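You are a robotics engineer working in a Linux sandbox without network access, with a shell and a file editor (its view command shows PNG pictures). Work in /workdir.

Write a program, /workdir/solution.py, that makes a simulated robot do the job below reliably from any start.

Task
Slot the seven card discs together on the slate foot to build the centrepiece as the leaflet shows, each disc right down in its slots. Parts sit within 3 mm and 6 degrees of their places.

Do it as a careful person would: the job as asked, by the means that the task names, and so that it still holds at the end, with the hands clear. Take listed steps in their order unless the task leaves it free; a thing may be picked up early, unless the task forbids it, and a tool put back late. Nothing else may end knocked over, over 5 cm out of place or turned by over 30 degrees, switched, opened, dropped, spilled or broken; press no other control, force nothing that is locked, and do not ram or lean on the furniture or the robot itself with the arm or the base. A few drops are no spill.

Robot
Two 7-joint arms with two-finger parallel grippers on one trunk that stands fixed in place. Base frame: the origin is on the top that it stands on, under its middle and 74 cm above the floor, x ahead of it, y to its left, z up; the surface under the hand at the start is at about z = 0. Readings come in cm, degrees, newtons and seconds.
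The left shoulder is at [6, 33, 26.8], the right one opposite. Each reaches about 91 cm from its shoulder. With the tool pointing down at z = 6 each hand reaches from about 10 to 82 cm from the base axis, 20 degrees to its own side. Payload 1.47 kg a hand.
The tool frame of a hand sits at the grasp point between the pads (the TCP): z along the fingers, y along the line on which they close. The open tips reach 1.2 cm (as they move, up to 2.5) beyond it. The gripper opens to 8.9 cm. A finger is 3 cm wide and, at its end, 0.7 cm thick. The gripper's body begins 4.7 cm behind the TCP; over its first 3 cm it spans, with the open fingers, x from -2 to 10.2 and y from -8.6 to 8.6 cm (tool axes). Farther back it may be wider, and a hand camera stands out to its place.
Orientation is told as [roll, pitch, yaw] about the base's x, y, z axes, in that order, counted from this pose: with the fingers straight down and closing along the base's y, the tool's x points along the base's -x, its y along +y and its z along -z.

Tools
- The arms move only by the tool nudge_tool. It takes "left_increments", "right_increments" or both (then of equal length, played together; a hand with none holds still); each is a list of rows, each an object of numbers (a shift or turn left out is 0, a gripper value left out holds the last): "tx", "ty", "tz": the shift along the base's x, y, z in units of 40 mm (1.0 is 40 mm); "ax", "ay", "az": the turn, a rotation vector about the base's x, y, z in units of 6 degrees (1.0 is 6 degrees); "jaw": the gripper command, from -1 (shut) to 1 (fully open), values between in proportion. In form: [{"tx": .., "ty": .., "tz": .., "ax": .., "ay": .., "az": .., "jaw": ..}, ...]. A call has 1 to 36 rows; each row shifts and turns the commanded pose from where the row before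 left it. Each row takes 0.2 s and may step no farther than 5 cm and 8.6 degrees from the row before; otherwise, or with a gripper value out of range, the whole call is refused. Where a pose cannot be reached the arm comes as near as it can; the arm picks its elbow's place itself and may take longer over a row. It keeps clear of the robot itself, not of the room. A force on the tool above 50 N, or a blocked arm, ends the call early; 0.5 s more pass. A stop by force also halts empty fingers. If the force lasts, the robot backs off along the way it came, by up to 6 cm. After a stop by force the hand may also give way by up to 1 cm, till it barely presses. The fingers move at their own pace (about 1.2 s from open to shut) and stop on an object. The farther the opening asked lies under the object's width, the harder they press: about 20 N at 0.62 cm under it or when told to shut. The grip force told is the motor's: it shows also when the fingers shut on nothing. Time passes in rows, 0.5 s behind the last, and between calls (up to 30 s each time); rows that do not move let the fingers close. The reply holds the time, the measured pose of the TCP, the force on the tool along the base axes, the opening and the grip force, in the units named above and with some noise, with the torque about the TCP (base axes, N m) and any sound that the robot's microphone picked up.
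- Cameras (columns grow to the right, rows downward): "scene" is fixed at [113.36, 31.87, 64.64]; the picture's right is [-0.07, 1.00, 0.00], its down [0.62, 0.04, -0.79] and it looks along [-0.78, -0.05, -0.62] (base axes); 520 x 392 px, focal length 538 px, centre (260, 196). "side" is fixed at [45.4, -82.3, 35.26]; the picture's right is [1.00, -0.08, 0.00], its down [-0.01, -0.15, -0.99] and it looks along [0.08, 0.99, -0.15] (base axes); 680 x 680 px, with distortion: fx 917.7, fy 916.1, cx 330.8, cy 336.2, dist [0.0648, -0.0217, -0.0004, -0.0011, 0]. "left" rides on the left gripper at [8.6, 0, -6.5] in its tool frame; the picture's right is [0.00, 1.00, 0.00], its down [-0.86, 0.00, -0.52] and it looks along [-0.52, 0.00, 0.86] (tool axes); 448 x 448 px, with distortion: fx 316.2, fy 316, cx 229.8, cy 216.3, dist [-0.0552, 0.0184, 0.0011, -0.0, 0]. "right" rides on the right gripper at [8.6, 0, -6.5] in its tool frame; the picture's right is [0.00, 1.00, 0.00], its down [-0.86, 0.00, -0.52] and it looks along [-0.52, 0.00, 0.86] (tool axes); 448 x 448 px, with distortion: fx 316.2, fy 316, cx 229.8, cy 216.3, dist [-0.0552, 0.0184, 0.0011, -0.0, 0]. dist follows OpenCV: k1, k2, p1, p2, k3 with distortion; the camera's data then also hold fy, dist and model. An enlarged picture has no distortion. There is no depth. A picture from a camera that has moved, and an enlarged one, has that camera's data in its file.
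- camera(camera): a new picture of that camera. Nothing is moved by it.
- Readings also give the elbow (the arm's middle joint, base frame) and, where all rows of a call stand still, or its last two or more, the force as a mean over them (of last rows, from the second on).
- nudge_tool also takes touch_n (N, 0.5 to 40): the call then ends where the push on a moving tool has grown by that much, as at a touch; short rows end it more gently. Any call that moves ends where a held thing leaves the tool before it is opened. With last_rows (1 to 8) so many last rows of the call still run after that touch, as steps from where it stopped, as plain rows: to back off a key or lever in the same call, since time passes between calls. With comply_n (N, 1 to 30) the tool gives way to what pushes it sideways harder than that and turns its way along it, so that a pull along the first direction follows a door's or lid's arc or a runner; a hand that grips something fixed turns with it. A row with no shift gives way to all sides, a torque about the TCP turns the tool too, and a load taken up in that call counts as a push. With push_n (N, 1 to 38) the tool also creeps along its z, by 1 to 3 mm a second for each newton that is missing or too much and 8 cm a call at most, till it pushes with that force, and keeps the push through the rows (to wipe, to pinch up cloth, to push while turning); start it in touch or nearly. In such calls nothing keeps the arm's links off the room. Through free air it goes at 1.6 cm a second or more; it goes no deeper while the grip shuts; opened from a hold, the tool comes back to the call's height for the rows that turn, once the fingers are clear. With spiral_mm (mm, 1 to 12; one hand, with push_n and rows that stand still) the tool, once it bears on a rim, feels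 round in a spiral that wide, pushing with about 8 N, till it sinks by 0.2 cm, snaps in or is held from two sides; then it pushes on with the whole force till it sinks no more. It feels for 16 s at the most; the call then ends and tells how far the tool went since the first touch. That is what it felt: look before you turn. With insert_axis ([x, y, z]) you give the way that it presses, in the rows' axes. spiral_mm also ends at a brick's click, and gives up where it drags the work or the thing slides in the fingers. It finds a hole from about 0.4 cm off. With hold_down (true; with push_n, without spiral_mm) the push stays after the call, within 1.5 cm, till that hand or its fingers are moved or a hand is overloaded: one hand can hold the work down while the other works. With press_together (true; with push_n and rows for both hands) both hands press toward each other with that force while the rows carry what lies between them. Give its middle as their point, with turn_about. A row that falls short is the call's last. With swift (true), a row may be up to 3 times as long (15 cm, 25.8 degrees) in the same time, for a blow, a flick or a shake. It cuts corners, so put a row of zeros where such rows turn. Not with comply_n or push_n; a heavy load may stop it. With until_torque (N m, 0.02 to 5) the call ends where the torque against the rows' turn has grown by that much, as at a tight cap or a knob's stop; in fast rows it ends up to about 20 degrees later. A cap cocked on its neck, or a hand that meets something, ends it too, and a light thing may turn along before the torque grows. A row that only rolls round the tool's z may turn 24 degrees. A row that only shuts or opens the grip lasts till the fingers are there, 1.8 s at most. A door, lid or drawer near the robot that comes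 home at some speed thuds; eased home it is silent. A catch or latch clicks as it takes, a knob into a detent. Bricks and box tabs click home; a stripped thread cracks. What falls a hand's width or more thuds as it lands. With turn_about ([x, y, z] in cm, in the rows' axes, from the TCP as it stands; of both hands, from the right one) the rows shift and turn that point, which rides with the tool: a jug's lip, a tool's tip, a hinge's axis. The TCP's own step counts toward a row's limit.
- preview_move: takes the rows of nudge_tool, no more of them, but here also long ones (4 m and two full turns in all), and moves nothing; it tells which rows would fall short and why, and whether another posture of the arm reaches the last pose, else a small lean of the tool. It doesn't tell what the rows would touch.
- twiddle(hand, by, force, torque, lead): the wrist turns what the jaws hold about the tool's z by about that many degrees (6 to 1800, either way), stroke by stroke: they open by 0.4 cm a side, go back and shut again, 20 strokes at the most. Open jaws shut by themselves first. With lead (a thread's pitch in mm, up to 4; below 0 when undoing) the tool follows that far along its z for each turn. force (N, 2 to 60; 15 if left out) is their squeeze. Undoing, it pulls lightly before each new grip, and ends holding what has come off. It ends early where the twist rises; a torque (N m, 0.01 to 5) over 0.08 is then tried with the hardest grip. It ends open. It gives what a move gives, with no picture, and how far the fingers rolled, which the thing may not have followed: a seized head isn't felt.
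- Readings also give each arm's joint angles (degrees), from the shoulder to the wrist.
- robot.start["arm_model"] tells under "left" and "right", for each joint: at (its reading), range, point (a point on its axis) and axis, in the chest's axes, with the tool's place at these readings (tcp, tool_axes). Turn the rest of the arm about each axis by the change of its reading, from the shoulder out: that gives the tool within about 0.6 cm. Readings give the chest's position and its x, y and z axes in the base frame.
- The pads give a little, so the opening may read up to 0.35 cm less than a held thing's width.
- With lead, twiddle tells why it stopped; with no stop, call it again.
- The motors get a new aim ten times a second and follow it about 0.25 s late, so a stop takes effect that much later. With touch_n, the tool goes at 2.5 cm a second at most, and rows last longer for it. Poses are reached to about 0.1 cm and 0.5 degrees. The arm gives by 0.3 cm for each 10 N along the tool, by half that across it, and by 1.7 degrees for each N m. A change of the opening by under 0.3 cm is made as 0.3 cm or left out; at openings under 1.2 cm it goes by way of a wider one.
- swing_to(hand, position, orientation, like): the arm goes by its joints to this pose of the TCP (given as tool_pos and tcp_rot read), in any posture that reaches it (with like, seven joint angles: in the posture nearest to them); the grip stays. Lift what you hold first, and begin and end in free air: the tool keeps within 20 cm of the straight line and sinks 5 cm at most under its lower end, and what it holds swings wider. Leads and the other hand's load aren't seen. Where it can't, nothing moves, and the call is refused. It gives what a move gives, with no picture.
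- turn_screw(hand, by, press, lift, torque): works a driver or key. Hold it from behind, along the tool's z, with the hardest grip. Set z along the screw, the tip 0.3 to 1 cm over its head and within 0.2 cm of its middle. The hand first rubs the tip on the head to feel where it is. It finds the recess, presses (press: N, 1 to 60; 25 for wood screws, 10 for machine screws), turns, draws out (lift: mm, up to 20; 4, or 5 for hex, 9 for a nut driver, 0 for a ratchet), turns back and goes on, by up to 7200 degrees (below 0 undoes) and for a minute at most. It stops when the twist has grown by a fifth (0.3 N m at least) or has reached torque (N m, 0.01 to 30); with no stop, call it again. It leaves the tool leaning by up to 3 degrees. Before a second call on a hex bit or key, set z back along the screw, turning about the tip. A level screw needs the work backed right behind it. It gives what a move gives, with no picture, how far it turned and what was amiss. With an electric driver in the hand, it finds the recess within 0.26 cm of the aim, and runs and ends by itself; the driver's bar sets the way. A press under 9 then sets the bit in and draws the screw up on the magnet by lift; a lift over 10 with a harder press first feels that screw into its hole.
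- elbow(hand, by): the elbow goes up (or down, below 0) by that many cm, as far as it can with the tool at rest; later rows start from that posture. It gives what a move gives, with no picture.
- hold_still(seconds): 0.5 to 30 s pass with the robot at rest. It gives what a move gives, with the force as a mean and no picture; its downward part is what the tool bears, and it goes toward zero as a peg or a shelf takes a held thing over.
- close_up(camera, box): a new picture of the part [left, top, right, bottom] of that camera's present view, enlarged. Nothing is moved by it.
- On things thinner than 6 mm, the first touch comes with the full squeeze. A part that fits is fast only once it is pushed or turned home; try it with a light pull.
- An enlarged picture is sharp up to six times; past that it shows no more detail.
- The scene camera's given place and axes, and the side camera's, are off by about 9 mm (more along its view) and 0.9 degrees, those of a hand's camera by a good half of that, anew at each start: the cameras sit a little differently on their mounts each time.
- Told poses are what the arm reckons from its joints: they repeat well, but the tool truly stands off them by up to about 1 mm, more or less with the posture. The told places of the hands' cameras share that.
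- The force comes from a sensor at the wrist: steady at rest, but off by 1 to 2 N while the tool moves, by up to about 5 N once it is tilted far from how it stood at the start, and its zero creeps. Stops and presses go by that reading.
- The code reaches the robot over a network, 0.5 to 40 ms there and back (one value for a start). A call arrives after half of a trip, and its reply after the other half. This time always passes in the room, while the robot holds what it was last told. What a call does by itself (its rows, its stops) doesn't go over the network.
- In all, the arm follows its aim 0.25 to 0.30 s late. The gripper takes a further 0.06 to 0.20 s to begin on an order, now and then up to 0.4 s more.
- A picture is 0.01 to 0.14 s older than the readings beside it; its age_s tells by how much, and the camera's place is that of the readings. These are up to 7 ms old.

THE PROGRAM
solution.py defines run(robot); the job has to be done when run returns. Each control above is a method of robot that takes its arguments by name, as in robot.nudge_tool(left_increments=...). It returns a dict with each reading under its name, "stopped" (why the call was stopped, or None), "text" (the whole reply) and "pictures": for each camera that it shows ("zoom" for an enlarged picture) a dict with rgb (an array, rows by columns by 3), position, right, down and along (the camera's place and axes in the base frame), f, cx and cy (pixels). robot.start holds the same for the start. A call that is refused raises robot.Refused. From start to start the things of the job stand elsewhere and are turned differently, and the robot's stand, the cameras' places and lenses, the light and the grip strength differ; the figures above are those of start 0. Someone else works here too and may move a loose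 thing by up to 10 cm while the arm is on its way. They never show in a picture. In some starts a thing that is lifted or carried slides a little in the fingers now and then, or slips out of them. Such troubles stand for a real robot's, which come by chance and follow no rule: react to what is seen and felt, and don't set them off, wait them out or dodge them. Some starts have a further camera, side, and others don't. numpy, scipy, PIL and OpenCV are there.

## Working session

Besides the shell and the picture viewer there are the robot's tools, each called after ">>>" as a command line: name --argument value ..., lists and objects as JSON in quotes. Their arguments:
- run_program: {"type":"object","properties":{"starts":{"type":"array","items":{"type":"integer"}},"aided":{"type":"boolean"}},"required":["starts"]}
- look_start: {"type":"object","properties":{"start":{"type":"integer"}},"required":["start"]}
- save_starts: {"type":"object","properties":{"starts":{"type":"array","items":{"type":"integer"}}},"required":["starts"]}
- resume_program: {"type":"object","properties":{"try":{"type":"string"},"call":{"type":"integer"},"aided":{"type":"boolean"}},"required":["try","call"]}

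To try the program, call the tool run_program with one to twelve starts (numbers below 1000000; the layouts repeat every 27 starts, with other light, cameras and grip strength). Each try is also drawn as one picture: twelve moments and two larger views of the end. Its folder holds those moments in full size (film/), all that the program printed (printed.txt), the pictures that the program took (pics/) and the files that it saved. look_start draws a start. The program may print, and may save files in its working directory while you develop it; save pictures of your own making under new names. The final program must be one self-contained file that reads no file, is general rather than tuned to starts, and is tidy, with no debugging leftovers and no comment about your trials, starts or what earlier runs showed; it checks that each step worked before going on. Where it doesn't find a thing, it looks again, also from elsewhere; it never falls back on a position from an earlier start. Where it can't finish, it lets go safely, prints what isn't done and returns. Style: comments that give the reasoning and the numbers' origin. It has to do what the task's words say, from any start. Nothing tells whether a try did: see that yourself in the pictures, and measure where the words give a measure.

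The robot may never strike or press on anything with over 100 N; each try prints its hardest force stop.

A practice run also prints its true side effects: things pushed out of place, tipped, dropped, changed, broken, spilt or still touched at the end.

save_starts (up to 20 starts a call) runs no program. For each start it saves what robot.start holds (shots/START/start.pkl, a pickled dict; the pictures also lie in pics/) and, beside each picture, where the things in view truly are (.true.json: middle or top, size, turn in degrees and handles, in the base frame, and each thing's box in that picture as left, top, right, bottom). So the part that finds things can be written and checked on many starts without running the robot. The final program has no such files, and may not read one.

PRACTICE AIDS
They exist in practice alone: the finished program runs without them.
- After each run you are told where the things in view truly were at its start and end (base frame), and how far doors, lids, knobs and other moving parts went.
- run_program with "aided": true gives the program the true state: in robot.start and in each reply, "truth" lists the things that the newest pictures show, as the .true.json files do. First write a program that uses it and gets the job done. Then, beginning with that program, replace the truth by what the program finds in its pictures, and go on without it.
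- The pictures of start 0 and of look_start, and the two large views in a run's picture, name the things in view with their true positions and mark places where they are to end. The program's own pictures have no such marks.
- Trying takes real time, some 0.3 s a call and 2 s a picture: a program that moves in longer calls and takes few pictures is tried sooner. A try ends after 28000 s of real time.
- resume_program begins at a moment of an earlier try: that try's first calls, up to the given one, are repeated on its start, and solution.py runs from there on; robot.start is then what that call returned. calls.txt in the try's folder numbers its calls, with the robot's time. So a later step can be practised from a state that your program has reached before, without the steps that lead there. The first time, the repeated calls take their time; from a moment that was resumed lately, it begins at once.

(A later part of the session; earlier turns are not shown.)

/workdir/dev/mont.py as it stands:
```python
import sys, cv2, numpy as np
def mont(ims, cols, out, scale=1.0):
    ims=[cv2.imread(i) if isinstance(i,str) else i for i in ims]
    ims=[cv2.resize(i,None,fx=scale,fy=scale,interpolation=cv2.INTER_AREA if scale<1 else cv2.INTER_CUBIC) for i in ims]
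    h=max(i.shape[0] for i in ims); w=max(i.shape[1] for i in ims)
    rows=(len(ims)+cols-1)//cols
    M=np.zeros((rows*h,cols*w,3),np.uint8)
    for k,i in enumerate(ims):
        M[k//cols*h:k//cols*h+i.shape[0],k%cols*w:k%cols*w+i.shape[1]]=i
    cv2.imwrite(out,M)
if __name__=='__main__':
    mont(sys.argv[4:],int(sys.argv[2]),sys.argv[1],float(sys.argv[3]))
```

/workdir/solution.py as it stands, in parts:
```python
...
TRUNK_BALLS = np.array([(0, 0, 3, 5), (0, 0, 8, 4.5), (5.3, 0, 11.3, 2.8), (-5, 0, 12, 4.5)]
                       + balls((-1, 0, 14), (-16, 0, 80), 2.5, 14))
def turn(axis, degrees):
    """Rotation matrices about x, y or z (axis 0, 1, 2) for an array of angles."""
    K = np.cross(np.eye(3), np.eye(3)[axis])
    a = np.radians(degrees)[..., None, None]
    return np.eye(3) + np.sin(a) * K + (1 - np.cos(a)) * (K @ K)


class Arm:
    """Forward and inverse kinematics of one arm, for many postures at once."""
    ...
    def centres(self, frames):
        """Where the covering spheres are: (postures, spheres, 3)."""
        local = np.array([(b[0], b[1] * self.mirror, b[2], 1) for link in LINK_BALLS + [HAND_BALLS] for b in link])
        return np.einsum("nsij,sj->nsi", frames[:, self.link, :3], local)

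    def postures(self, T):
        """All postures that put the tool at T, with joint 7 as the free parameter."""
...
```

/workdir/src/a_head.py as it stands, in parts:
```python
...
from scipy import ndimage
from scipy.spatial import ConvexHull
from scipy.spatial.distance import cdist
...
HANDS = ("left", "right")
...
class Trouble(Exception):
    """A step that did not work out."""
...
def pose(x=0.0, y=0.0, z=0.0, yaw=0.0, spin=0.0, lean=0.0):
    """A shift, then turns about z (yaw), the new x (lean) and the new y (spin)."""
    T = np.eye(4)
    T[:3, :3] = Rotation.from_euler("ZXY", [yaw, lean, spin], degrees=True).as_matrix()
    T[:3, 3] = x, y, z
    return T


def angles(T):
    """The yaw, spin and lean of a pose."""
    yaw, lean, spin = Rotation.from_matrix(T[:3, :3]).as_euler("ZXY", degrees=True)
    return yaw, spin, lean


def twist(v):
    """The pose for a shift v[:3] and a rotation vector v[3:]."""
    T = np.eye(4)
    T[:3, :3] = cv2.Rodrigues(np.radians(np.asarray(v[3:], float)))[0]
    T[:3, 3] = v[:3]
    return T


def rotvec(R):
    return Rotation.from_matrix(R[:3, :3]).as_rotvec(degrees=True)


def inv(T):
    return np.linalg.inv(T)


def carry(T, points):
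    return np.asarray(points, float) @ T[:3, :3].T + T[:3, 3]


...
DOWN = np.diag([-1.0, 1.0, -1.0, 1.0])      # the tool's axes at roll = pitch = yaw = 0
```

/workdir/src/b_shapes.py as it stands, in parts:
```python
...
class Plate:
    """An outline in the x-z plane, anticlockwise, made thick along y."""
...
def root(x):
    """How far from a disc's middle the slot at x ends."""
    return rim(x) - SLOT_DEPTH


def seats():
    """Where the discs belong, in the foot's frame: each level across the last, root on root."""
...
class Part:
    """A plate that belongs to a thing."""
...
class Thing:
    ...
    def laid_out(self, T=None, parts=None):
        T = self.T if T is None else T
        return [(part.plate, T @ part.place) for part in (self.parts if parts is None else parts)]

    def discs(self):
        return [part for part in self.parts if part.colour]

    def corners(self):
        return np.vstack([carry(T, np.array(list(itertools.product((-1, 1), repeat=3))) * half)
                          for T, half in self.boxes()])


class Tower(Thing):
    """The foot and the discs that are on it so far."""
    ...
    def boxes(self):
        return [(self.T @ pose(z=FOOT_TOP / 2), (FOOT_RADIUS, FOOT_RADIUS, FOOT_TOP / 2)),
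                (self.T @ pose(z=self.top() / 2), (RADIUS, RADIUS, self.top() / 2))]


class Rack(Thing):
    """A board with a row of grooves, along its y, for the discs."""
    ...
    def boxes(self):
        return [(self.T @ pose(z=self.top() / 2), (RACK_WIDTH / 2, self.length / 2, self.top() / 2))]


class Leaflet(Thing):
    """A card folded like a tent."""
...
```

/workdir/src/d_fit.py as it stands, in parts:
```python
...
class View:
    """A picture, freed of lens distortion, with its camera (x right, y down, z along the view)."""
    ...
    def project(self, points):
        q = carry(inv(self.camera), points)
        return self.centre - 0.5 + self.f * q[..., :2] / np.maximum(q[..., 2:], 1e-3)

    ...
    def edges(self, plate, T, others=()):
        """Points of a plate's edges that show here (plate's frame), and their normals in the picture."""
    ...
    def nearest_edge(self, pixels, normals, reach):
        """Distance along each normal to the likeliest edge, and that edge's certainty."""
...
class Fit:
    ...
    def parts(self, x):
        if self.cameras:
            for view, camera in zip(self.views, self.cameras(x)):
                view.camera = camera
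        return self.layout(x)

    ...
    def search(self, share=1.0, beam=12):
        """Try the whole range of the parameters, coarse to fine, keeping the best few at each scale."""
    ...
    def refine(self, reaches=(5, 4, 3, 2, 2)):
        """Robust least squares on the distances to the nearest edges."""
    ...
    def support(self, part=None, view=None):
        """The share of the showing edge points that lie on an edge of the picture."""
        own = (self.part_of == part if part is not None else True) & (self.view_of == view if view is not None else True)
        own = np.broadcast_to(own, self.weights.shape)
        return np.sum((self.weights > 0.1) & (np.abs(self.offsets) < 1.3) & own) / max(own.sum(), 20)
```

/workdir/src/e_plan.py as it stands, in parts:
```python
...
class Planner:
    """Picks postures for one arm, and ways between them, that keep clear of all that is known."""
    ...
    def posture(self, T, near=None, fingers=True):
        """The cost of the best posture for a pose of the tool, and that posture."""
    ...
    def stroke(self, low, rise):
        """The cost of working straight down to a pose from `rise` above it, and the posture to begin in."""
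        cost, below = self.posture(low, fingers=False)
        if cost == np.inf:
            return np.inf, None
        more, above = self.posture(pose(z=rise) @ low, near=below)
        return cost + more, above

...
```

```bash
cd /workdir && cat > src/f_body.py <<'E'


# ---------------------------------------------------------------- moving and looking

FULL_OPENING = 8.9
GAP = 1.8                       # the jaws' opening round a disc: room for 7 mm of error each side
# One nearly shut finger from the hand camera's side (tool y, z), a little too large; it hides things.
FINGER = Plate([(-0.05, 2.5), (-0.05, -4.5), (3.8, -4.5), (2.4, -1.0), (1.6, -0.8), (1.6, 1.3), (0.8, 1.3), (0.8, 2.5)],
               3.4, 2.0)


def other(hand):
    return HANDS[hand == HANDS[0]]


class Body:
    """The robot: its readings, its moves and its cameras."""

    def __init__(self, robot, things):
        self.robot, self.things, self.readings = robot, things, dict(robot.start)
        self.arms = {hand: Arm(robot.start["arm_model"][hand], robot.start["chest position"]) for hand in HANDS}
        self.lenses = {name: View(picture) for name, picture in robot.start["pictures"].items()}
        self.mounts = {hand: inv(self.tool(hand)) @ self.lenses[hand].camera for hand in HANDS}
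        self.camera_errors = {}     # from a hand camera's told pose to its true one, once measured
        self.first_places = [self.tool(hand)[:2, 3] for hand in HANDS]

    def call(self, control, **arguments):
        reply = getattr(self.robot, control)(**arguments)
        self.readings.update(reply)
        return reply

    def tool(self, hand):
        T = pose(*self.readings[hand + "_tool_pos"])
        T[:3, :3] = Rotation.from_euler("xyz", self.readings[hand + "_tcp_rot"], degrees=True).as_matrix()
        return T @ DOWN

    def joints(self, hand):
        return np.array(self.readings[hand + "_joint angles"], float)

    def opening(self, hand):
        return self.readings[hand + "_gripper_width"]

    def spheres(self, hand, last_link=7):
        arm = self.arms[hand]
        return np.c_[arm.centres(self.joints(hand))[0], arm.radii][arm.link <= last_link]

    # Straight moves, close to the work

    def move(self, hand, T, step=2.5, rest=0, **options):
        """Go straight to T; returns why the move was stopped, if it was."""
        here = self.tool(hand)
        shift, turning = T[:3, 3] - here[:3, 3], rotvec(T @ inv(here))
        count = max(1, math.ceil(np.linalg.norm(shift) / step), math.ceil(np.linalg.norm(turning) / 6))
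        row = dict(zip(("tx", "ty", "tz", "ax", "ay", "az"), (np.r_[shift / 4, turning / 6] / count).tolist()))
        rows = [row] * count + [{"tx": 0.0}] * rest
        return self.call("nudge_tool", **{hand + "_increments": rows}, **options)["stopped"]

    def lift(self, hand, rise, **options):
        return self.move(hand, pose(z=rise) @ self.tool(hand), **options)

    def settle(self, hand, T, point):
        """Bring a point of the tool to where it is at T, as closely as the joints' friction lets it."""
        for _ in range(4):
            here = self.tool(hand)
            miss = carry(T, point) - carry(here, point)
            askew = np.linalg.norm(rotvec(T @ inv(here))) > 0.4
            if np.linalg.norm(miss[:2]) < 0.04 and abs(miss[2]) < 0.1 and not askew:
                break
            self.move(hand, T if askew else pose(*miss) @ here, rest=2)
        return np.linalg.norm(carry(T, point) - carry(self.tool(hand), point))

    def jaws(self, hand, opening):
        self.call("nudge_tool", **{hand + "_increments": [{"jaw": 2 * opening / FULL_OPENING - 1}]})

    # Swings, through free air

    def planner(self, hand, alone=False):
        """alone: as if the other arm, apart from its column, had already made room."""
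        known = [thing for thing in self.things if thing.T is not None]
        # Walls cannot stand where the arms have been, nor where a hand is meant to work.
        spots = [(arm.shoulder[:2], 13) for arm in self.arms.values()] + [(xy, 8) for xy in self.first_places]
        spots += [(c[:2], 0 if isinstance(thing, Leaflet) else 12) for thing in known for c in thing.corners()]
        ring = turn(2, np.arange(0, 360, 30))[:, :2, 0]
        area = ConvexHull(np.vstack([xy + radius * ring for xy, radius in spots])).equations
        spheres = np.vstack([TRUNK_BALLS, self.spheres(other(hand), 1 if alone else 7)])
        return Planner(self.arms[hand], [box for thing in known for box in thing.boxes()], spheres, area)

    def swing(self, hand, goal):
        """Go to a posture by a clear way; the way is planned anew wherever the arm did otherwise."""
        arm, refused, way = self.arms[hand], [], []
        for _ in range(14):
            way = way or self.planner(hand).way(self.joints(hand), goal, refused)
            q = way.pop(0)
            T = arm.tool(q)
            orientation = Rotation.from_matrix((T @ DOWN)[:3, :3]).as_euler("xyz", degrees=True)
            try:
                stopped = self.call("swing_to", hand=hand, position=T[:3, 3].tolist(),
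                                    orientation=orientation.tolist(), like=q.tolist())["stopped"]
            except self.robot.Refused:
                refused, way = refused + [q], []
                continue
            if stopped:
                raise Trouble(f"the {hand} arm was stopped on its way: {stopped}")
            if not way:
                return
            if np.abs(self.joints(hand) - q).max() > 8:
                way = []
        raise Trouble(f"the {hand} arm did not get there")

    def make_room(self, hand, postures):
        """Move the other arm aside if it is close to any of these postures."""
        idle, arm = self.arms[other(hand)], self.arms[hand]
        used = arm.centres(postures).reshape(-1, 3)
        radii = np.tile(arm.radii, len(postures))

        def crowding(q):
            gaps = (cdist(idle.centres(q)[0], used) - radii).min(1) - idle.radii
            return np.max((np.maximum(np.where(idle.link > 2, 12, 5) - gaps, 0) ** 2)[idle.link >= 2]) / 2

        now = self.joints(other(hand))
        if crowding(now) < 4:
            return
        planner, choices = self.planner(other(hand)), [(crowding(now), now)]
        for bearing, out in itertools.product(range(-105, 106, 15), (26, 34)):
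            # High above the leaflet, with the camera pointing away from the column.
            cost, q = planner.posture(pose(*idle.shoulder[:2], 45, bearing) @ pose(x=out, yaw=180) @ DOWN)
            if cost < np.inf:
                choices.append((3 + cost + crowding(q), q))
        best = min(choices, key=lambda choice: choice[0])[1]
        if best is not now:
            self.swing(other(hand), best)

    def go(self, hand, posture, then=()):
        """Swing to a posture, with room for the postures that are to follow it."""
        self.make_room(hand, np.vstack([np.linspace(self.joints(hand), posture, 6), *then]))
        self.swing(hand, posture)

    def visit(self, hand, choices, near=None):
        """Go to the handiest of several (penalty, pose); says whether any could be reached."""
        planner, near = self.planner(hand, alone=True), self.joints(hand) if near is None else near
        options = [(penalty, *planner.posture(T, near)) for penalty, T in choices]
        penalty, cost, q = min(options, key=lambda option: option[0] + option[1])
        if cost < np.inf:
            self.go(hand, q)
        return cost < np.inf

    # Pictures

    def look(self, camera, points=None, still=False):
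        """A picture of the present view, enlarged to just take in these points."""
        lens, box = self.lenses[camera], None
        if camera in HANDS:
            if not still:
                self.call("hold_still", seconds=0.5)        # the arm trails its aim, the picture the readings
            lens.camera = self.tool(camera) @ self.mounts[camera]
        if points is not None:
            pixels = lens.project(points)
            low, high = np.clip([pixels.min(0) - 10, pixels.max(0) + 10], 0, lens.size)
            if np.all(high - low > 20) and np.all(high - low < 0.9 * lens.size):
                box = [*np.floor(low).astype(int).tolist(), *np.ceil(high).astype(int).tolist()]
        if box:
            view = View(self.robot.close_up(camera=camera, box=box)["pictures"]["zoom"])
        else:
            view = View(self.robot.camera(camera=camera)["pictures"][camera])
        if camera in HANDS:
            view.camera = view.camera @ self.camera_errors.get(camera, np.eye(4))
            view.in_front = [(FINGER, self.tool(camera) @ pose(y=side * self.opening(camera) / 2, yaw=side * 90))
                             for side in (-1, 1)]
        return view
E
cat > src/h_job.py <<'E'


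# ---------------------------------------------------------------- the job

GRIP_HEIGHT = 2.7               # TCP above a disc's middle: the fingertips, 2.4 on, stay above the discs below
HOVER = 10.0                    # this far above its place a disc clears its neighbours (7 across) by 3
MEETING = 2 * SLOT_DEPTH        # this far above its seat a disc's rim meets the rims below


def grip(tilt):
    """The tool in the frame of the disc that it holds; the tilt is about the disc's middle, in its plane."""
    return pose(spin=tilt) @ pose(z=GRIP_HEIGHT) @ DOWN


def viewpoint(target, yaw, height, back=0.0, aside=0.0):
    """An upright tool pose over a target, drawn back to its camera's side."""
    return pose(*target, yaw) @ pose(-back, aside, height) @ DOWN


def around(T, margin):
    """The corners of a box round the disc at T."""
    return carry(T, np.array(list(itertools.product((-1, 1), repeat=3))) * (np.array([RADIUS, 0, RADIUS]) + margin))


def locate(thing, views, spread, others=()):
    """Fit a thing's place on the table (x, y, z, yaw) to pictures."""
    T = thing.T
    fit = Fit(views, lambda x: thing.laid_out(T @ pose(*x)), spread, others).search().search(0.25).refine()
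    return T @ pose(*fit.x), fit


def detail(thing, parts, views, spread, others=()):
    """Fit some of a thing's parts one by one, each free in all six ways."""
    for part in parts:
        rest = thing.laid_out(parts=[p for p in thing.parts if p is not part]) + list(others)
        T = thing.T @ part.place
        fit = Fit(views, lambda x: [(part.plate, T @ twist(x))], spread, rest).refine()
        yield T @ twist(fit.x), fit


class Job:
    def __init__(self, robot):
        self.tower, self.racks, self.leaflet = Tower(), [Rack(3), Rack(4)], Leaflet()
        self.body = Body(robot, [self.tower, *self.racks, self.leaflet])

    def calibrate(self, hand):
        """Measure how a hand's camera really sits, from views of the tower."""
        body, tower = self.body, self.tower
        target = (*tower.T[:2, 3], tower.top())
        planner = body.planner(hand, alone=True)
        ahead = min(range(0, 360, 20), key=lambda yaw: sum(
            min(planner.posture(viewpoint(target, yaw + more, 14))[0], 100) for more in (-80, 0, 80)))
        views = []
        # Turning about the tool's axis shows where the camera is; shifting shows how it is turned.
        for more, height, aside in ((-80, 14, 0), (-40, 22, 8), (0, 12, 0), (40, 22, -8), (80, 14, 0), (0, 20, 0)):
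            choices = [(abs(turned) / 5 + up + shift / 2, viewpoint(target, ahead + more + turned, height + up, 0, aside + side * shift))
                       for turned, up, shift, side in itertools.product((0, -25, 25), (0, 8), (0, 6), (-1, 1)) if shift or side > 0]
            if body.visit(hand, choices):
                view = body.look(hand, around(tower.T @ tower.parts[-1].place, 1)[None] + np.array([[[0, 0, 0]]]) if False else tower.corners()[8:])
                tower.T, fit = locate(tower, [view], (1.5, 1.5, 0.6, 6))
                T = tower.T
                fit = Fit([view], lambda x: tower.laid_out(T @ twist(x)), (0.3, 0.3, 0.5, 2, 2, 2)).refine()
                debug("calibration view", fit, T @ twist(fit.x))
                if fit.support() > 0.6:
                    views.append((view.camera, T @ twist(fit.x)))
        T, middle = pose(*tower.T[:2, 3], 0, angles(tower.T)[0]), pose(z=tower.top() - 2)

        def misses(x):
            found = [inv(T @ pose(*x[:4]) @ middle) @ camera @ twist(x[4:]) @ inv(camera) @ seen @ middle for camera, seen in views]
            return np.r_[np.ravel([[*D[:3, 3], *(rotvec(D) / 12)] for D in found]), x[2] / 3]

        solution = least_squares(misses, np.zeros(10), loss="soft_l1", f_scale=0.05)
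        print("calibration", hand, solution.x, np.abs(solution.fun).max(), solution.fun.std())
        body.camera_errors[hand] = twist(solution.x[4:])
        tower.T = T @ pose(*solution.x[:4])

    def choose(self, colour, seat):
        """The handiest disc of a colour, hand and grip: (hand, rack, disc, flip, tilt)."""
        options = []
        for hand in HANDS:
            planner = self.body.planner(hand, alone=True)
            for tilt in (0, -10, 10, -20, 20):
                placing = min(planner.stroke(self.tower.T @ seat @ pose(yaw=flip) @ grip(tilt), HOVER)[0] for flip in (0, 180))
                extra = placing + abs(tilt) / 2 + 10 * (hand not in self.body.camera_errors)
                for rack in self.racks:
                    for disc, flip in itertools.product(rack.discs(), (0, 180)):
                        if disc.colour == colour and extra < np.inf:
                            cost = planner.stroke(rack.T @ disc.place @ pose(yaw=flip) @ grip(tilt), HOVER)[0]
                            options.append((cost + extra, hand, rack, disc, flip, tilt))
        cost, *best = min(options, key=lambda option: option[0], default=[np.inf])
        if cost == np.inf:
            raise Trouble(f"no {colour} disc is within reach")
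        print("choose", cost, best[0], best[1].name, best[3:])
        return best

    def hover(self, hand, low):
        """Swing to above a working pose; returns that pose's cost."""
        planner = self.body.planner(hand, alone=True)
        cost, q = planner.stroke(low, HOVER)
        if cost == np.inf:
            raise Trouble("out of reach")
        self.body.go(hand, q, then=[planner.posture(low, q, fingers=False)[1]])

    def pick(self, hand, rack, disc, flip, tilt):
        body = self.body
        T = rack.T @ disc.place @ pose(yaw=flip)
        near = body.planner(hand, alone=True).stroke(T @ grip(tilt), HOVER)[1]
        # From the side the disc shows where it stands along its groove and how it is spun ...
        choices = [(abs(abs(more) - 90) / 10 + (6 - back) + up, viewpoint(T[:3, 3], angles(T)[0] + more, GRIP_HEIGHT + HOVER + up, back))
                   for more, back, up in itertools.product((-120, -90, -60, 60, 90, 120), (0, 6), (0, 8))]
        body.visit(hand, choices, near)
        views = [body.look(hand, around(T, 2.0))]
        rack.T, fit = locate(rack, views, (1.5, 1.5, 0.2, 6))
        debug("rack", fit, rack.T)
        # ... and edge-on, where the fingers have to go.
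        T = rack.T @ disc.place @ pose(yaw=flip)
        self.hover(hand, T @ grip(tilt))
        views.append(body.look(hand, around(T, 2.0)))
        rack.T, fit = locate(rack, views, (0.3, 0.3, 0.2, 1))
        debug("rack both", fit, rack.T)
        (T, fit), = detail(rack, [disc], views, (0.15, 0.1, 0.1, 2, 3, 2))
        debug("disc", fit, T)
        print("   in rack", fit.x)
        T = T @ pose(yaw=flip)
        yaw, spin, _ = angles(T)
        goal = pose(*T[:3, 3], yaw, spin) @ grip(tilt)
        slots = carry(inv(grip(tilt)), (0, 0, 0))
        body.move(hand, pose(z=4.0) @ goal)
        body.settle(hand, pose(z=4.0) @ goal, slots)
        stopped = body.move(hand, goal, touch_n=6)
        print("down", stopped, body.settle(hand, goal, slots))
        body.jaws(hand, 0)
        body.call("hold_still", seconds=0.5)
        held = inv(body.tool(hand)) @ T
        print("held", body.opening(hand), (inv(grip(tilt)) - held)[:3, 3], rotvec(grip(tilt) @ held))
        rack.parts.remove(disc)
        print(body.lift(hand, 2, touch_n=15))
        body.lift(hand, HOVER - 2)
        return held

    def place(self, hand, disc, held, seat):
        body, tower = self.body, self.tower
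        planner = body.planner(hand, alone=True)
        flip = min((0, 180), key=lambda flip: planner.stroke(tower.T @ seat @ pose(yaw=flip) @ inv(held), HOVER)[0])
        seat = seat @ pose(yaw=flip)
        self.hover(hand, tower.T @ seat @ inv(held))
        bearers = [part for part in tower.parts if part.place[2, 3] < seat[2, 3] - 1][-2:]
        carried = [(disc.plate, body.tool(hand) @ held)]
        views = [body.look(hand, np.vstack([around(tower.T @ part.place, 0.5) for part in bearers] + [around(carried[0][1], 0)[[0, 2, 4, 6]].mean(0)]))]
        tower.T, fit = locate(tower, views, (1.0, 1.0, 0.05, 4), carried)
        debug("tower", fit, tower.T)
        mouths = []
        for part, (T, fit) in zip(bearers, detail(tower, bearers, views, (0.1, 0.1, 0.03, 2, 1, 1), carried)):
            debug("bearer", fit, T)
            print("   in tower", fit.x)
            along = carry(inv(part.place), seat[:3, 3])[0]
            mouths.append(carry(T, (along, 0, root(along) + 0.4)))
        T = carried[0][1]
        fit = Fit(views, lambda x: [(disc.plate, T @ twist(x))], (0.2, 0.1, 0.2, 1, 2, 1)).refine()
        debug("carried", fit, T)
        print("   in hand", fit.x)
        goal = tower.T @ seat
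        offset = carry(inv(goal), np.mean(mouths, 0))
        print("mouths", carry(inv(goal), mouths))
        goal = goal @ pose(*offset[:2]) @ inv(held)
        slots = carry(held, (0, 0, -2.5))
        body.move(hand, pose(z=MEETING + 0.5) @ goal)
        print("settle", body.settle(hand, pose(z=MEETING + 0.5) @ goal, slots))
        stopped = body.move(hand, pose(z=-0.3) @ goal, touch_n=5)
        print("insert", stopped, carry(body.tool(hand), slots) - carry(goal, slots), body.readings[hand + "_ft_force"], body.readings[hand + "_moment"])
        body.call("hold_still", seconds=0.5)
        print("rest", carry(body.tool(hand), slots) - carry(goal, slots), body.readings[hand + "_ft_force"], body.readings[hand + "_moment"])
        body.jaws(hand, GAP)
        body.lift(hand, HOVER)
        tower.parts.append(Part(disc.plate, seat, disc.colour))

    def build(self):
        body = self.body
        self.survey()
        for hand in HANDS:
            body.lift(hand, max(1, 38 - body.tool(hand)[2, 3]))
            body.jaws(hand, GAP)
        for colour, seat in zip(LEVELS, seats()):
            print("=====", colour)
            hand, *choice = self.choose(colour, seat)
            if hand not in body.camera_errors:
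                self.calibrate(hand)
            held = self.pick(hand, *choice)
            self.place(hand, choice[1], held, seat)


def run(robot):
    Job(robot).build()
E
cat > dev/tail.py <<'E'


# ---- development only
import pickle, traceback, os
np.set_printoptions(precision=3, suppress=True, linewidth=170)
SHOTS = []
def draw(view,parts,others=(),scale=1.5):
    im=cv2.resize(view.rgb[:,:,::-1],None,fx=scale,fy=scale,interpolation=cv2.INTER_CUBIC)
    for i,(plate,T) in enumerate(parts):
        pts,n=view.edges(plate,T,[*parts[:i],*parts[i+1:],*others])
        px=view.project(carry(T,pts)); o,w=view.nearest_edge(px,n,2)
        for p,oo,ww in zip(px,o,w):
            cv2.circle(im,tuple(np.rint(((p+0.5)*scale-0.5)*8).astype(int)),7,(0,255,0) if ww>0.1 and abs(oo)<1.3 else (0,0,255),-1,cv2.LINE_AA,3)
    return im
def debug(tag, fit, T):
    n=len(SHOTS); SHOTS.append(tag)
    print(f"[{n}]", tag, T[:3, 3], np.round(angles(T), 2), "support", [round(fit.support(view=k), 2) for k in range(len(fit.views))], len(fit.weights))
    if not os.environ.get('NODRAW'):
        im=np.hstack([cv2.resize(draw(v, fit.parts(fit.x), fit.others),(672,672)) for v in fit.views])
        cv2.putText(im,f"{n} {tag}",(5,22),0,0.8,(0,255,255),2)
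        cv2.imwrite(f"dbg_{n:03d}.jpg", im)
class Recorder:
    def __init__(s, robot):
        s.robot, s.start, s.Refused, s.log = robot, robot.start, robot.Refused, []
    def __getattr__(s, name):
        def call(**k):
            try:
                r = getattr(s.robot, name)(**k)
            except s.Refused as e:
                s.log.append((name, k, str(e))); print("   REFUSED", name, e); raise
            q = dict(r); q['pictures'] = {c: {a: b for a, b in p.items() if a != 'rgb'} for c, p in r.get('pictures', {}).items()}
            s.log.append((name, k, q))
            if name == 'swing_to':
                d = np.array(r[k['hand'] + '_joint angles']) - k['like']
                if np.abs(d).max() > 4: print("   swing off", len(s.log), np.round(k['like']), d.round())
            return r
        return call
_run = run
def run(robot):
    rec = Recorder(robot)
    try:
        _run(rec)
    except Exception:
        print(traceback.format_exc())
    finally:
        st = dict(robot.start); st['pictures'] = {c: {a: b for a, b in p.items() if a != 'rgb'} for c, p in st['pictures'].items()}
        pickle.dump((st, rec.log), open('log.pkl', 'wb'))
        print("calls", len(rec.log))
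E
cat > dev/aid.py <<'E'

def _survey(self):
    for t in self.body.robot.start['truth']['things'] if isinstance(self.body.robot.start['truth'], dict) else self.body.robot.start['truth']:
        if 'size' not in t: continue
        T = pose(*t['centre'][:2], 0, t['yaw'])
        if t['name'] == 'slate foot': self.tower.T = T
        elif t['name'] == 'leaflet': self.leaflet.T = T
        elif t['name'] == 'disc rack': self.racks[t['size'][1] > 18].T = T
    for rack, colours in zip(self.racks, (("grey", "green", "pink"), ("green", "pink", "grey", "gold"))):
        for d, c in zip(rack.discs(), colours): d.colour, d.plate = c, DISC[c]
Job.survey = _survey
E
sed -i 's/^from scipy.spatial import ConvexHull/from scipy.optimize import least_squares\nfrom scipy.spatial import ConvexHull/' src/a_head.py
cat src/*.py dev/tail.py dev/aid.py > solution.py && python3 -c "import solution"
```

```text
(no output)
```

>>> run_program --starts '[3]' --aided true

```text
start 3: the program ran to its end; ended at 283 s after 223 calls; force stops 0; side effects: none; picture: runs/007_start3/film.png
truly, at the start (base frame, cm): slate foot middle [45.7, 20.3, 2.8], turned 30.0 degrees; slotted disc middle [29.8, 9.4, 4.2], turned 65.0 degrees; slotted disc middle [61.6, 34.2, 4.2], turned 27.0 degrees; slotted disc middle [24.8, 11.7, 4.2], turned 65.0 degrees; slotted disc middle [66.5, 24.4, 4.2], turned 27.0 degrees; slotted disc middle [34.8, 7.0, 4.2], turned 65.0 degrees; slotted disc middle [64.0, 29.3, 4.2], turned 27.0 degrees; slotted disc middle [19.9, 14.0, 4.2], turned 65.0 degrees; leaflet middle [34.6, 47.2, 13.3], turned 46.0 degrees; disc rack middle [27.4, 10.6, 0.8], turned 65.0 degrees; disc rack middle [64.1, 29.4, 0.8], turned 27.0 degrees
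truly, at the end (base frame, cm): slate foot middle [45.7, 20.3, 2.8], turned 30.0 degrees; slotted disc middle [47.4, 21.3, 5.6], turned 120.0 degrees; slotted disc middle [44.0, 19.3, 5.6], turned -60.0 degrees; slotted disc middle [44.7, 22.0, 9.2], turned 31.0 degrees; slotted disc middle [46.7, 18.6, 9.2], turned 30.0 degrees; slotted disc middle [44.0, 19.3, 12.8], turned 120.0 degrees; slotted disc middle [47.4, 21.3, 12.8], turned -60.0 degrees; slotted disc middle [19.9, 14.0, 4.2], turned 65.0 degrees; disc rack middle [27.4, 10.6, 0.8], turned 65.0 degrees
.699 -0.   ] [26.52  0.    0.  ] support [np.float64(0.6)] 382
[48] rack both [64.057 29.673  0.048] [26.44  0.    0.  ] support [np.float64(0.49), np.float64(0.9)] 722
[49] disc [63.916 29.606  4.194] [26.35 -2.26  0.02] support [np.float64(0.93), np.float64(1.0)] 348
   in rack [-0.156  0.003 -0.054  0.018 -2.261 -0.083]
down None 0.04068864489556678
held 0.24 [-0.014  0.049 -0.009] [-0.134 -0.139  0.353]
None
[50] tower [45.717 20.429  0.047] [29.88  0.    0.  ] support [np.float64(0.86)] 1421
[51] bearer [44.705 22.168  9.253] [-149.77   -0.07   -0.34] support [np.float64(0.82)] 231
   in tower [ 0.011 -0.012 -0.002 -0.341 -0.074  0.348]
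[52] bearer [46.71  18.705  9.251] [-150.09    0.02    0.01] support [np.float64(0.9)] 284
   in tower [-0.002 -0.011 -0.004  0.014  0.019  0.024]
[53] carried [47.387 21.526 22.811] [120.45  -0.24  -0.13] support [np.float64(0.79)] 77
   in hand [-0.027 -0.017 -0.073  0.563 -0.664 -0.313]
mouths [[ 2.011  0.008 -1.407]
 [-1.988 -0.002 -1.406]]
settle 0.0690179525875334
insert stopped in row 2 (left hand): the force on the tool changed by as much as was asked; the commanded pose now lies on the row's line, as far along as the tool got [ 0.061 -0.014  1.911] [-0.6, 0.4, 0.1] [-0.05, -0.1, -0.01]
rest [-0.055 -0.012  1.941] [-0.5, 0.4, 0.2] [-0.05, -0.09, -0.01]
===== gold
choose 17.31318114414568 right rack for 4 [180, 10]
   REFUSED swing_to it found no way there; nothing moved
   REFUSED swing_to it found no way there; nothing moved
   REFUSED swing_to it found no way there; nothing moved
   REFUSED swing_to it found no way there; nothing moved
   REFUSED swing_to it found no way there; nothing moved
   REFUSED swing_to it found no way there; nothing moved
   REFUSED swing_to it found no way there; nothing moved
Traceback (most recent call last):
  File "solution.py", line 1047, in run
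    _run(rec)
    ~~~~^^^^^
  File "solution.py", line 1005, in run
    Job(robot).build()
    ~~~~~~~~~~~~~~~~^^
  File "solution.py", line 1000, in build
    held = self.pick(hand, *choice)
  File "solution.py", line 923, in pick
    body.visit(hand, choices, near)
    ~~~~~~~~~~^^^^^^^^^^^^^^^^^^^^^
  File "solution.py", line 787, in visit
    self.go(hand, q)
    ~~~~~~~^^^^^^^^^
  File "solution.py", line 779, in go
    self.swing(hand, posture)
    ~~~~~~~~~~^^^^^^^^^^^^^^^
  File "solution.py", line 751, in swing
    raise Trouble(f"the {hand} arm did not get there")
<run_path>.Trouble: the right arm did not get there

calls 223
```

```bash
cd /workdir && sed -i 's/\[round(fit.support(view=k), 2)/[round(float(fit.support(view=k)), 2)/' dev/tail.py; sed 's/np.float64//g' runs/007_start3/printed.txt | cut -c1-170 | head -75; grep -E "^(insert|rest|choose|settle)" runs/007_start3/printed.txt | sed 's/the force.*got//' | tail -18; ls runs/007_start3/ | head -5
```

```text
===== pink
choose 20.37632587907391 right rack for 4 [180, 0]
[0] calibration view [45.853 20.91   0.356] [30.74 -0.23  0.81] support [(0.97)] 545
[1] calibration view [45.359 20.919  0.415] [30.74  0.23  0.69] support [(0.97)] 551
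[2] calibration view [45.232 20.625  0.346] [30.8   0.49  0.23] support [(0.96)] 511
[3] calibration view [45.093 20.195  0.281] [30.76  0.6  -0.29] support [(0.95)] 560
[4] calibration view [45.387 19.898  0.348] [30.76  0.28 -0.65] support [(0.97)] 555
[5] calibration view [45.147 20.6    0.344] [30.76  0.48  0.23] support [(0.96)] 520
calibration right [ 0.331 -0.474 -0.    -0.348  0.382 -0.023  0.317  0.406  0.271  0.527] 0.014371190219591884 0.005341237886647611
[6] rack [27.327 10.606  0.015] [64.88  0.    0.  ] support [(0.63)] 739
[7] rack both [27.33  10.605  0.014] [64.88  0.    0.  ] support [(0.63), (0.76)] 1695
[8] disc [29.822  9.434  4.211] [64.85 -1.86 -0.03] support [(0.95), (0.94)] 436
   in rack [-0.002 -0.002 -0.003 -0.033 -1.857 -0.03 ]
down None 0.02767270034651074
held 0.24 [-0.001 -0.001 -0.01 ] [0.031 0.357 0.055]
None
[9] tower [45.681 20.371 -0.015] [30.43  0.    0.  ] support [(0.96)] 542
[10] bearer [46.698 18.637  1.979] [30.39  0.04 -0.12] support [(0.94)] 263
   in tower [-0.002 -0.01  -0.007 -0.119  0.044 -0.043]
[11] bearer [44.67  22.09   1.973] [30.42 -0.02 -0.07] support [(0.96)] 279
   in tower [-0.001 -0.005 -0.012 -0.068 -0.02  -0.012]
[12] carried [47.448 21.37  15.63 ] [-59.74  -0.04   0.23] support [(0.95)] 79
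   in hand [ 0.034  0.008 -0.17  -0.129  0.324 -0.033]
mouths [[ 2.007 -0.    -1.411]
 [-1.997 -0.002 -1.414]]
settle 0.06007412337852555
insert None [ 0.007  0.018 -0.31 ] [-0.2, 0.0, 0.4] [0.04, -0.05, 0.01]
rest [ 0.007 -0.002 -0.31 ] [-0.4, -0.1, 0.2] [0.01, -0.03, 0.01]
===== pink
choose 27.548219608103523 left rack for 3 [180, 0]
   swing off 55 [ 17. -10.   1. 127.   0.  63. -82.] [-5. -0.  4.  0.  1. -0. -1.]
[13] calibration view [46.104 20.639  0.528] [29.76 -0.41  0.37] support [(0.95)] 701
[14] calibration view [45.992 20.821  0.531] [29.84 -0.37  0.29] support [(0.97)] 703
[15] calibration view [45.652 20.804  0.531] [29.75 -0.27  0.3 ] support [(0.97)] 727
[16] calibration view [45.345 20.712  0.443] [29.91 -0.22  0.26] support [(0.96)] 719
[17] calibration view [45.358 20.399  0.515] [29.85 -0.28  0.14] support [(0.96)] 720
[18] calibration view [45.655 20.852  0.485] [29.8  -0.32  0.28] support [(0.97)] 733
calibration left [-0.108 -0.421  0.     0.267  0.152 -0.416  0.319  0.09   0.433 -0.065] 0.043768314955473314 0.015317467504050533
[19] rack [63.973 29.423  0.026] [26.53  0.    0.  ] support [(0.64)] 591
[20] rack both [63.976 29.387 -0.006] [26.57  0.    0.  ] support [(0.65), (0.78)] 1151
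[21] disc [61.517 34.313  4.19 ] [26.52 -2.38  0.02] support [(0.96), (0.99)] 373
   in rack [ 0.005  0.005 -0.004  0.019 -2.378 -0.053]
down None 0.038933627730187256
held 0.24 [-0.018 -0.     0.037] [-0.313  0.077 -0.179]
None
   swing off 87 [  9.   2.  -1. 110.  -1.  68.  -3.] [-6.  0.  6. -0. -0.  0.  0.]
[22] tower [45.751 20.351  0.021] [29.97  0.    0.  ] support [(0.94)] 729
[23] bearer [46.736 18.633  1.997] [30.19  0.04  0.16] support [(0.94)] 236
   in tower [-0.005  0.019 -0.023  0.165  0.045  0.222]
[24] bearer [44.726 22.095  2.012] [30.17 -0.1   0.39] support [(0.96)] 209
   in tower [-0.016  0.023 -0.008  0.389 -0.098  0.199]
[25] carried [43.94  19.39  15.607] [120.02  -0.12  -0.21] support [(0.03)] 38
   in hand [ 0.016  0.     0.009 -0.     0.001  0.   ]
mouths [[-1.995  0.003 -1.424]
 [ 2.001  0.02  -1.414]]
settle 0.033579605596748434
insert stopped in row 2 (left hand): the force on the tool changed by as much as was asked; the commanded pose now lies on the row's line, as far along as the tool got [-
rest [-0.041 -0.026  0.272] [0.2, -2.2, 0.1] [-0.14, -0.04, -0.01]
===== grey
choose 10.654648332147318 right rack for 4 [180, 0]
[26] rack [27.462 10.677  0.101] [65.44  0.    0.  ] support [(0.67)] 445
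   swing off 101 [ 64. -10.   1. 111.  -0.  79.  23.] [-6. -0.  5.  0.  1.  0. -1.]
[27] rack both [27.36  10.713  0.011] [65.19  0.    0.  ] support [(0.54), (0.79)] 1099
[28] disc [24.8   11.752  4.136] [64.9  -1.92 -0.1 ] support [(0.92), (0.86)] 436
   in rack [-0.131  0.01  -0.075 -0.101 -1.915 -0.284]
down None 0.05082290371794136
held 0.24 [0.029 0.036 0.015] [-0.208 -0.185  0.107]
None
[29] tower [45.726 20.377  0.017] [30.17  0.    0.  ] support [(0.97)] 893
[30] bearer [47.461 21.374  5.628] [-59.82   0.     0.06] support [(0.99)] 316
   in tower [0.01  0.    0.007 0.06  0.004 0.001]
[31] bearer [44.002 19.39   5.631] [120.39  -0.    -0.06] support [(0.96)] 296
   in tower [ 0.013 -0.014  0.01  -0.056 -0.004  0.213]
[32] carried [44.803 22.08  19.195] [-150.      0.21    0.19] support [(0.85)] 81
   in hand [ 0.029 -0.033  0.022  0.09  -0.42  -0.057]
rest [-0.041 -0.026  0.272] [0.2, -2.2, 0.1] [-0.14, -0.04, -0.01]
choose 10.654648332147318 right rack for 4 [180, 0]
settle 0.048388778870729135
insert None [ 0.01   0.061 -0.101] [-0.4, -0.7, 3.1] [0.09, -0.05, 0.01]
rest [ 0.002  0.057 -0.101] [-0.2, -0.6, 3.0] [0.08, -0.02, 0.01]
choose 17.04507024657095 left rack for 3 [180, 0]
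settle 0.08374927229267373
insert None [ 0.092 -0.059 -0.106] [-0.4, 0.4, 4.2] [-0.02, -0.12, 0.01]
rest [ 0.076 -0.077 -0.106] [-0.3, 0.5, 3.9] [-0.03, -0.1, 0.01]
choose 10.556977035068673 right rack for 4 [180, 0]
settle 0.07955000425456465
insert stopped in row 2 (right hand):  [-0.023 -0.015 -0.094] [-0.5, -0.5, 0.9] [0.09, -0.08, 0.0]
rest [-0.023 -0.005 -0.084] [-0.5, -0.6, 0.4] [0.1, -0.08, 0.01]
choose 17.051281697278274 left rack for 3 [180, 0]
settle 0.0690179525875334
insert stopped in row 2 (left hand):  [ 0.061 -0.014  1.911] [-0.6, 0.4, 0.1] [-0.05, -0.1, -0.01]
rest [-0.055 -0.012  1.941] [-0.5, 0.4, 0.2] [-0.05, -0.09, -0.01]
choose 17.31318114414568 right rack for 4 [180, 10]
calls.txt
dbg_000.jpg
dbg_001.jpg
dbg_002.jpg
dbg_003.jpg
```

View /workdir/runs/007_start3/film.png

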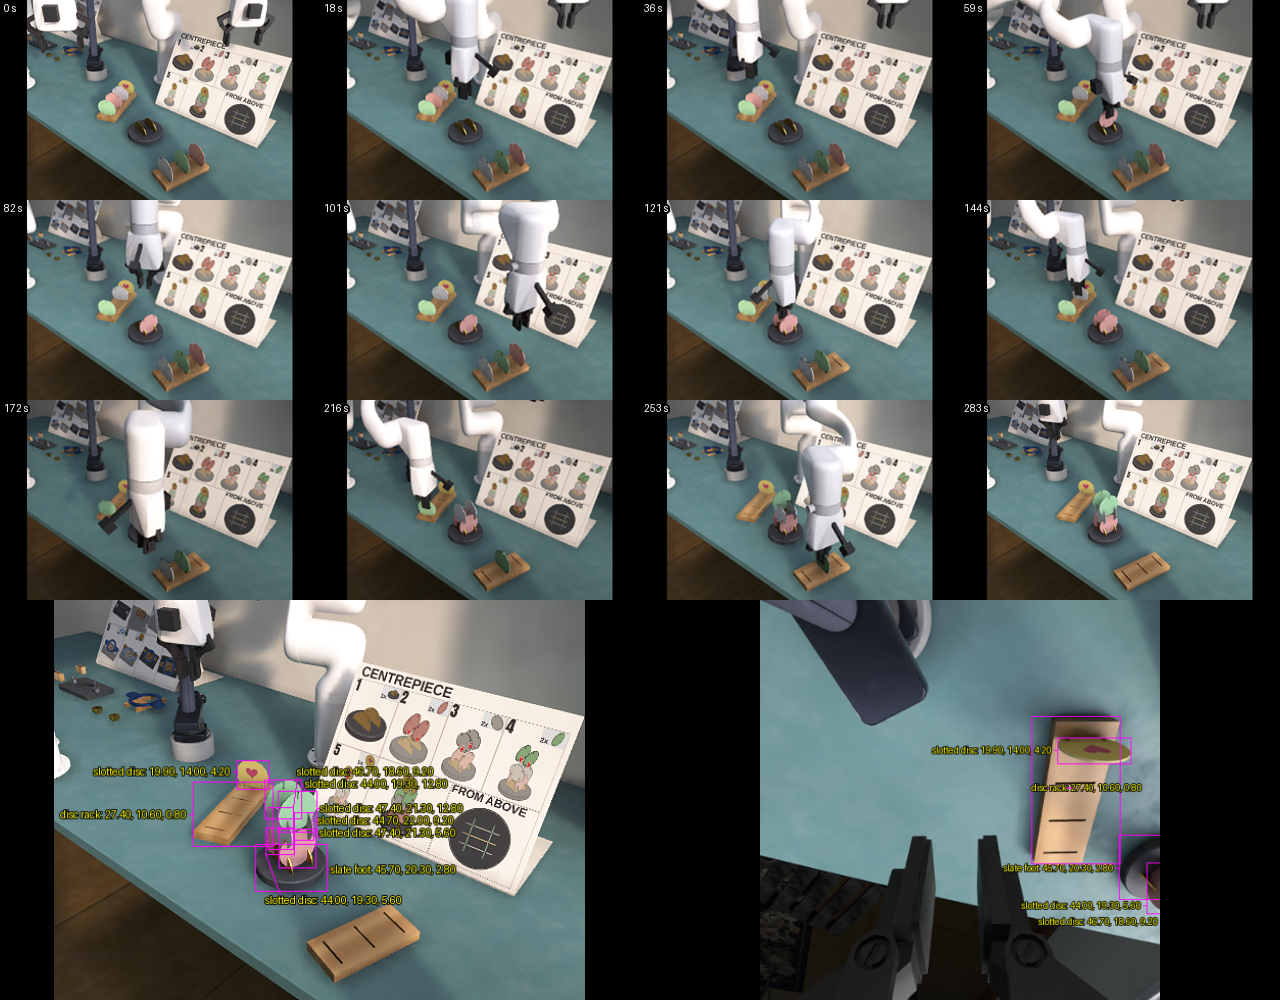

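```bash
cd /workdir && r=runs/007_start3; python3 dev/mont.py view/m.png 3 0.85 $r/dbg_012.jpg $r/dbg_025.jpg $r/dbg_053.jpg $r/dbg_022.jpg $r/dbg_050.jpg $r/dbg_047.jpg; grep -E "carried|in hand" $r/printed.txt | cut -c1-120; python3 - <<'E'
import pickle,numpy as np
st,L=pickle.load(open('/workdir/runs/007_start3/log.pkl','rb'))
for i,(n,k,r) in enumerate(L):
    if i>204 and n=='swing_to': print(i,k['hand'],np.round(k['position']),np.round(k['orientation']),np.round(k['like']),r if isinstance(r,str) else np.round(r[k['hand']+'_joint angles']))
print(L[204][2]['left_joint angles'],L[204][2]['right_joint angles'])
for i,(n,k,r) in enumerate(L):
    if n=='nudge_tool' and r['stopped']: print(i,r['text'][:700]); break
E
```

```text
[12] carried [47.448 21.37  15.63 ] [-59.74  -0.04   0.23] support [np.float64(0.95)] 79
   in hand [ 0.034  0.008 -0.17  -0.129  0.324 -0.033]
[25] carried [43.94  19.39  15.607] [120.02  -0.12  -0.21] support [np.float64(0.03)] 38
   in hand [ 0.016  0.     0.009 -0.     0.001  0.   ]
[32] carried [44.803 22.08  19.195] [-150.      0.21    0.19] support [np.float64(0.85)] 81
   in hand [ 0.029 -0.033  0.022  0.09  -0.42  -0.057]
[39] carried [46.776 18.637 19.184] [-149.87    0.11    0.08] support [np.float64(0.07)] 74
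   in hand [ 0.021  0.014  0.011  0.208 -0.005  0.094]
[46] carried [44.063 19.536 22.821] [-60.33   0.03  -0.1 ] support [np.float64(0.89)] 79
   in hand [ 0.076  0.015 -0.093  0.13   0.096 -0.086]
[53] carried [47.387 21.526 22.811] [120.45  -0.24  -0.13] support [np.float64(0.79)] 77
   in hand [-0.027 -0.017 -0.073  0.563 -0.664 -0.313]
208 left [35. 16. 45.] [  0.   0. 150.] [ 30. -22.  -0. 101.  -0. 100.  -0.] [ 30. -22.   0. 101.   0. 100.  -0.]
209 right [12.  2. 25.] [ -0.   0. -25.] [ 80. -22.  -0. 135.  -0.  67. -74.] [ 79. -22.   1. 135.   1.  67. -75.]
210 right [14. 17. 17.] [ -0.   0. -25.] [ 80.  10.   0. 115.  -0.  55. -74.] it found no way there; nothing moved
211 right [12.  2. 25.] [ -0.   0. -25.] [ 80. -22.  -0. 135.  -0.  67. -74.] [ 79. -22.   1. 135.   1.  67. -75.]
212 right [14. 17. 17.] [ -0.   0. -25.] [ 80.  10.   0. 115.  -0.  55. -74.] it found no way there; nothing moved
213 right [12.  3. 25.] [  0.   0. -25.] [ 79. -22.   1. 135.   1.  67. -75.] [ 79. -22.   1. 135.   1.  67. -75.]
214 right [14. 17. 17.] [ -0.   0. -25.] [ 80.  10.   0. 115.  -0.  55. -74.] it found no way there; nothing moved
215 right [12.  2. 25.] [ -0.   0. -25.] [ 80. -22.  -0. 135.  -0.  67. -74.] [ 79. -22.   1. 135.   1.  66. -75.]
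216 right [14. 17. 17.] [ -0.   0. -25.] [ 80.  10.   0. 115.  -0.  55. -74.] it found no way there; nothing moved
217 right [12.  2. 25.] [ -0.   0. -25.] [ 80. -22.  -0. 135.  -0.  67. -74.] [ 79. -22.   1. 135.   1.  67. -75.]
218 right [14. 17. 17.] [ -0.   0. -25.] [ 80.  10.   0. 115.  -0.  55. -74.] it found no way there; nothing moved
219 right [12.  2. 25.] [ -0.   0. -25.] [ 80. -22.  -0. 135.  -0.  67. -74.] [ 79. -22.   1. 135.   1.  67. -75.]
220 right [14. 17. 17.] [ -0.   0. -25.] [ 80.  10.   0. 115.  -0.  55. -74.] it found no way there; nothing moved
221 right [12.  2. 25.] [ -0.   0. -25.] [ 80. -22.  -0. 135.  -0.  67. -74.] [ 79. -22.   1. 135.   1.  67. -75.]
222 right [14. 17. 17.] [ -0.   0. -25.] [ 80.  10.   0. 115.  -0.  55. -74.] it found no way there; nothing moved
[15.5, -3.9, -0.1, 130.5, 0.6, 53.2, -45.4] [86.1, -21.7, 2.7, 101.4, 1.1, 100.2, -1.1]
92 time: 120.1
left_tool_pos: [43.96, 19.33, 8.56]
left_tcp_rot: [0.3, 0.0, 120.1]
left_ft_force: [-0.3, 0.1, 1.1]
left_moment: [-0.02, -0.06, 0.0]
left_gripper_width: 0.24
left_grip_force: 20.5
left_joint angles: [19.8, 1.5, -0.1, 141.4, 0.4, 37.3, -40.5]
left_elbow: [11.71, 31.01, 56.0]
right_tool_pos: [35.48, -16.04, 44.99]
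right_tcp_rot: [-0.2, 0.0, -150.0]
right_ft_force: [-0.3, -0.3, 0.2]
right_moment: [0.07, -0.05, 0.0]
right_gripper_width: 1.8
right_grip_force: 0.0
right_joint angles: [30.1, -21.6, -0.3, 101.4, 0.1, 100.2, -0.1]
right_elbow: [0.91, -35.99, 56.0]
left joints allow a turn about the tool's z of: [130.0, -210.0]
chest position: [-0.01, 0.01, 26.8]
chest axes: [[1.0, 0.0, 0.
```

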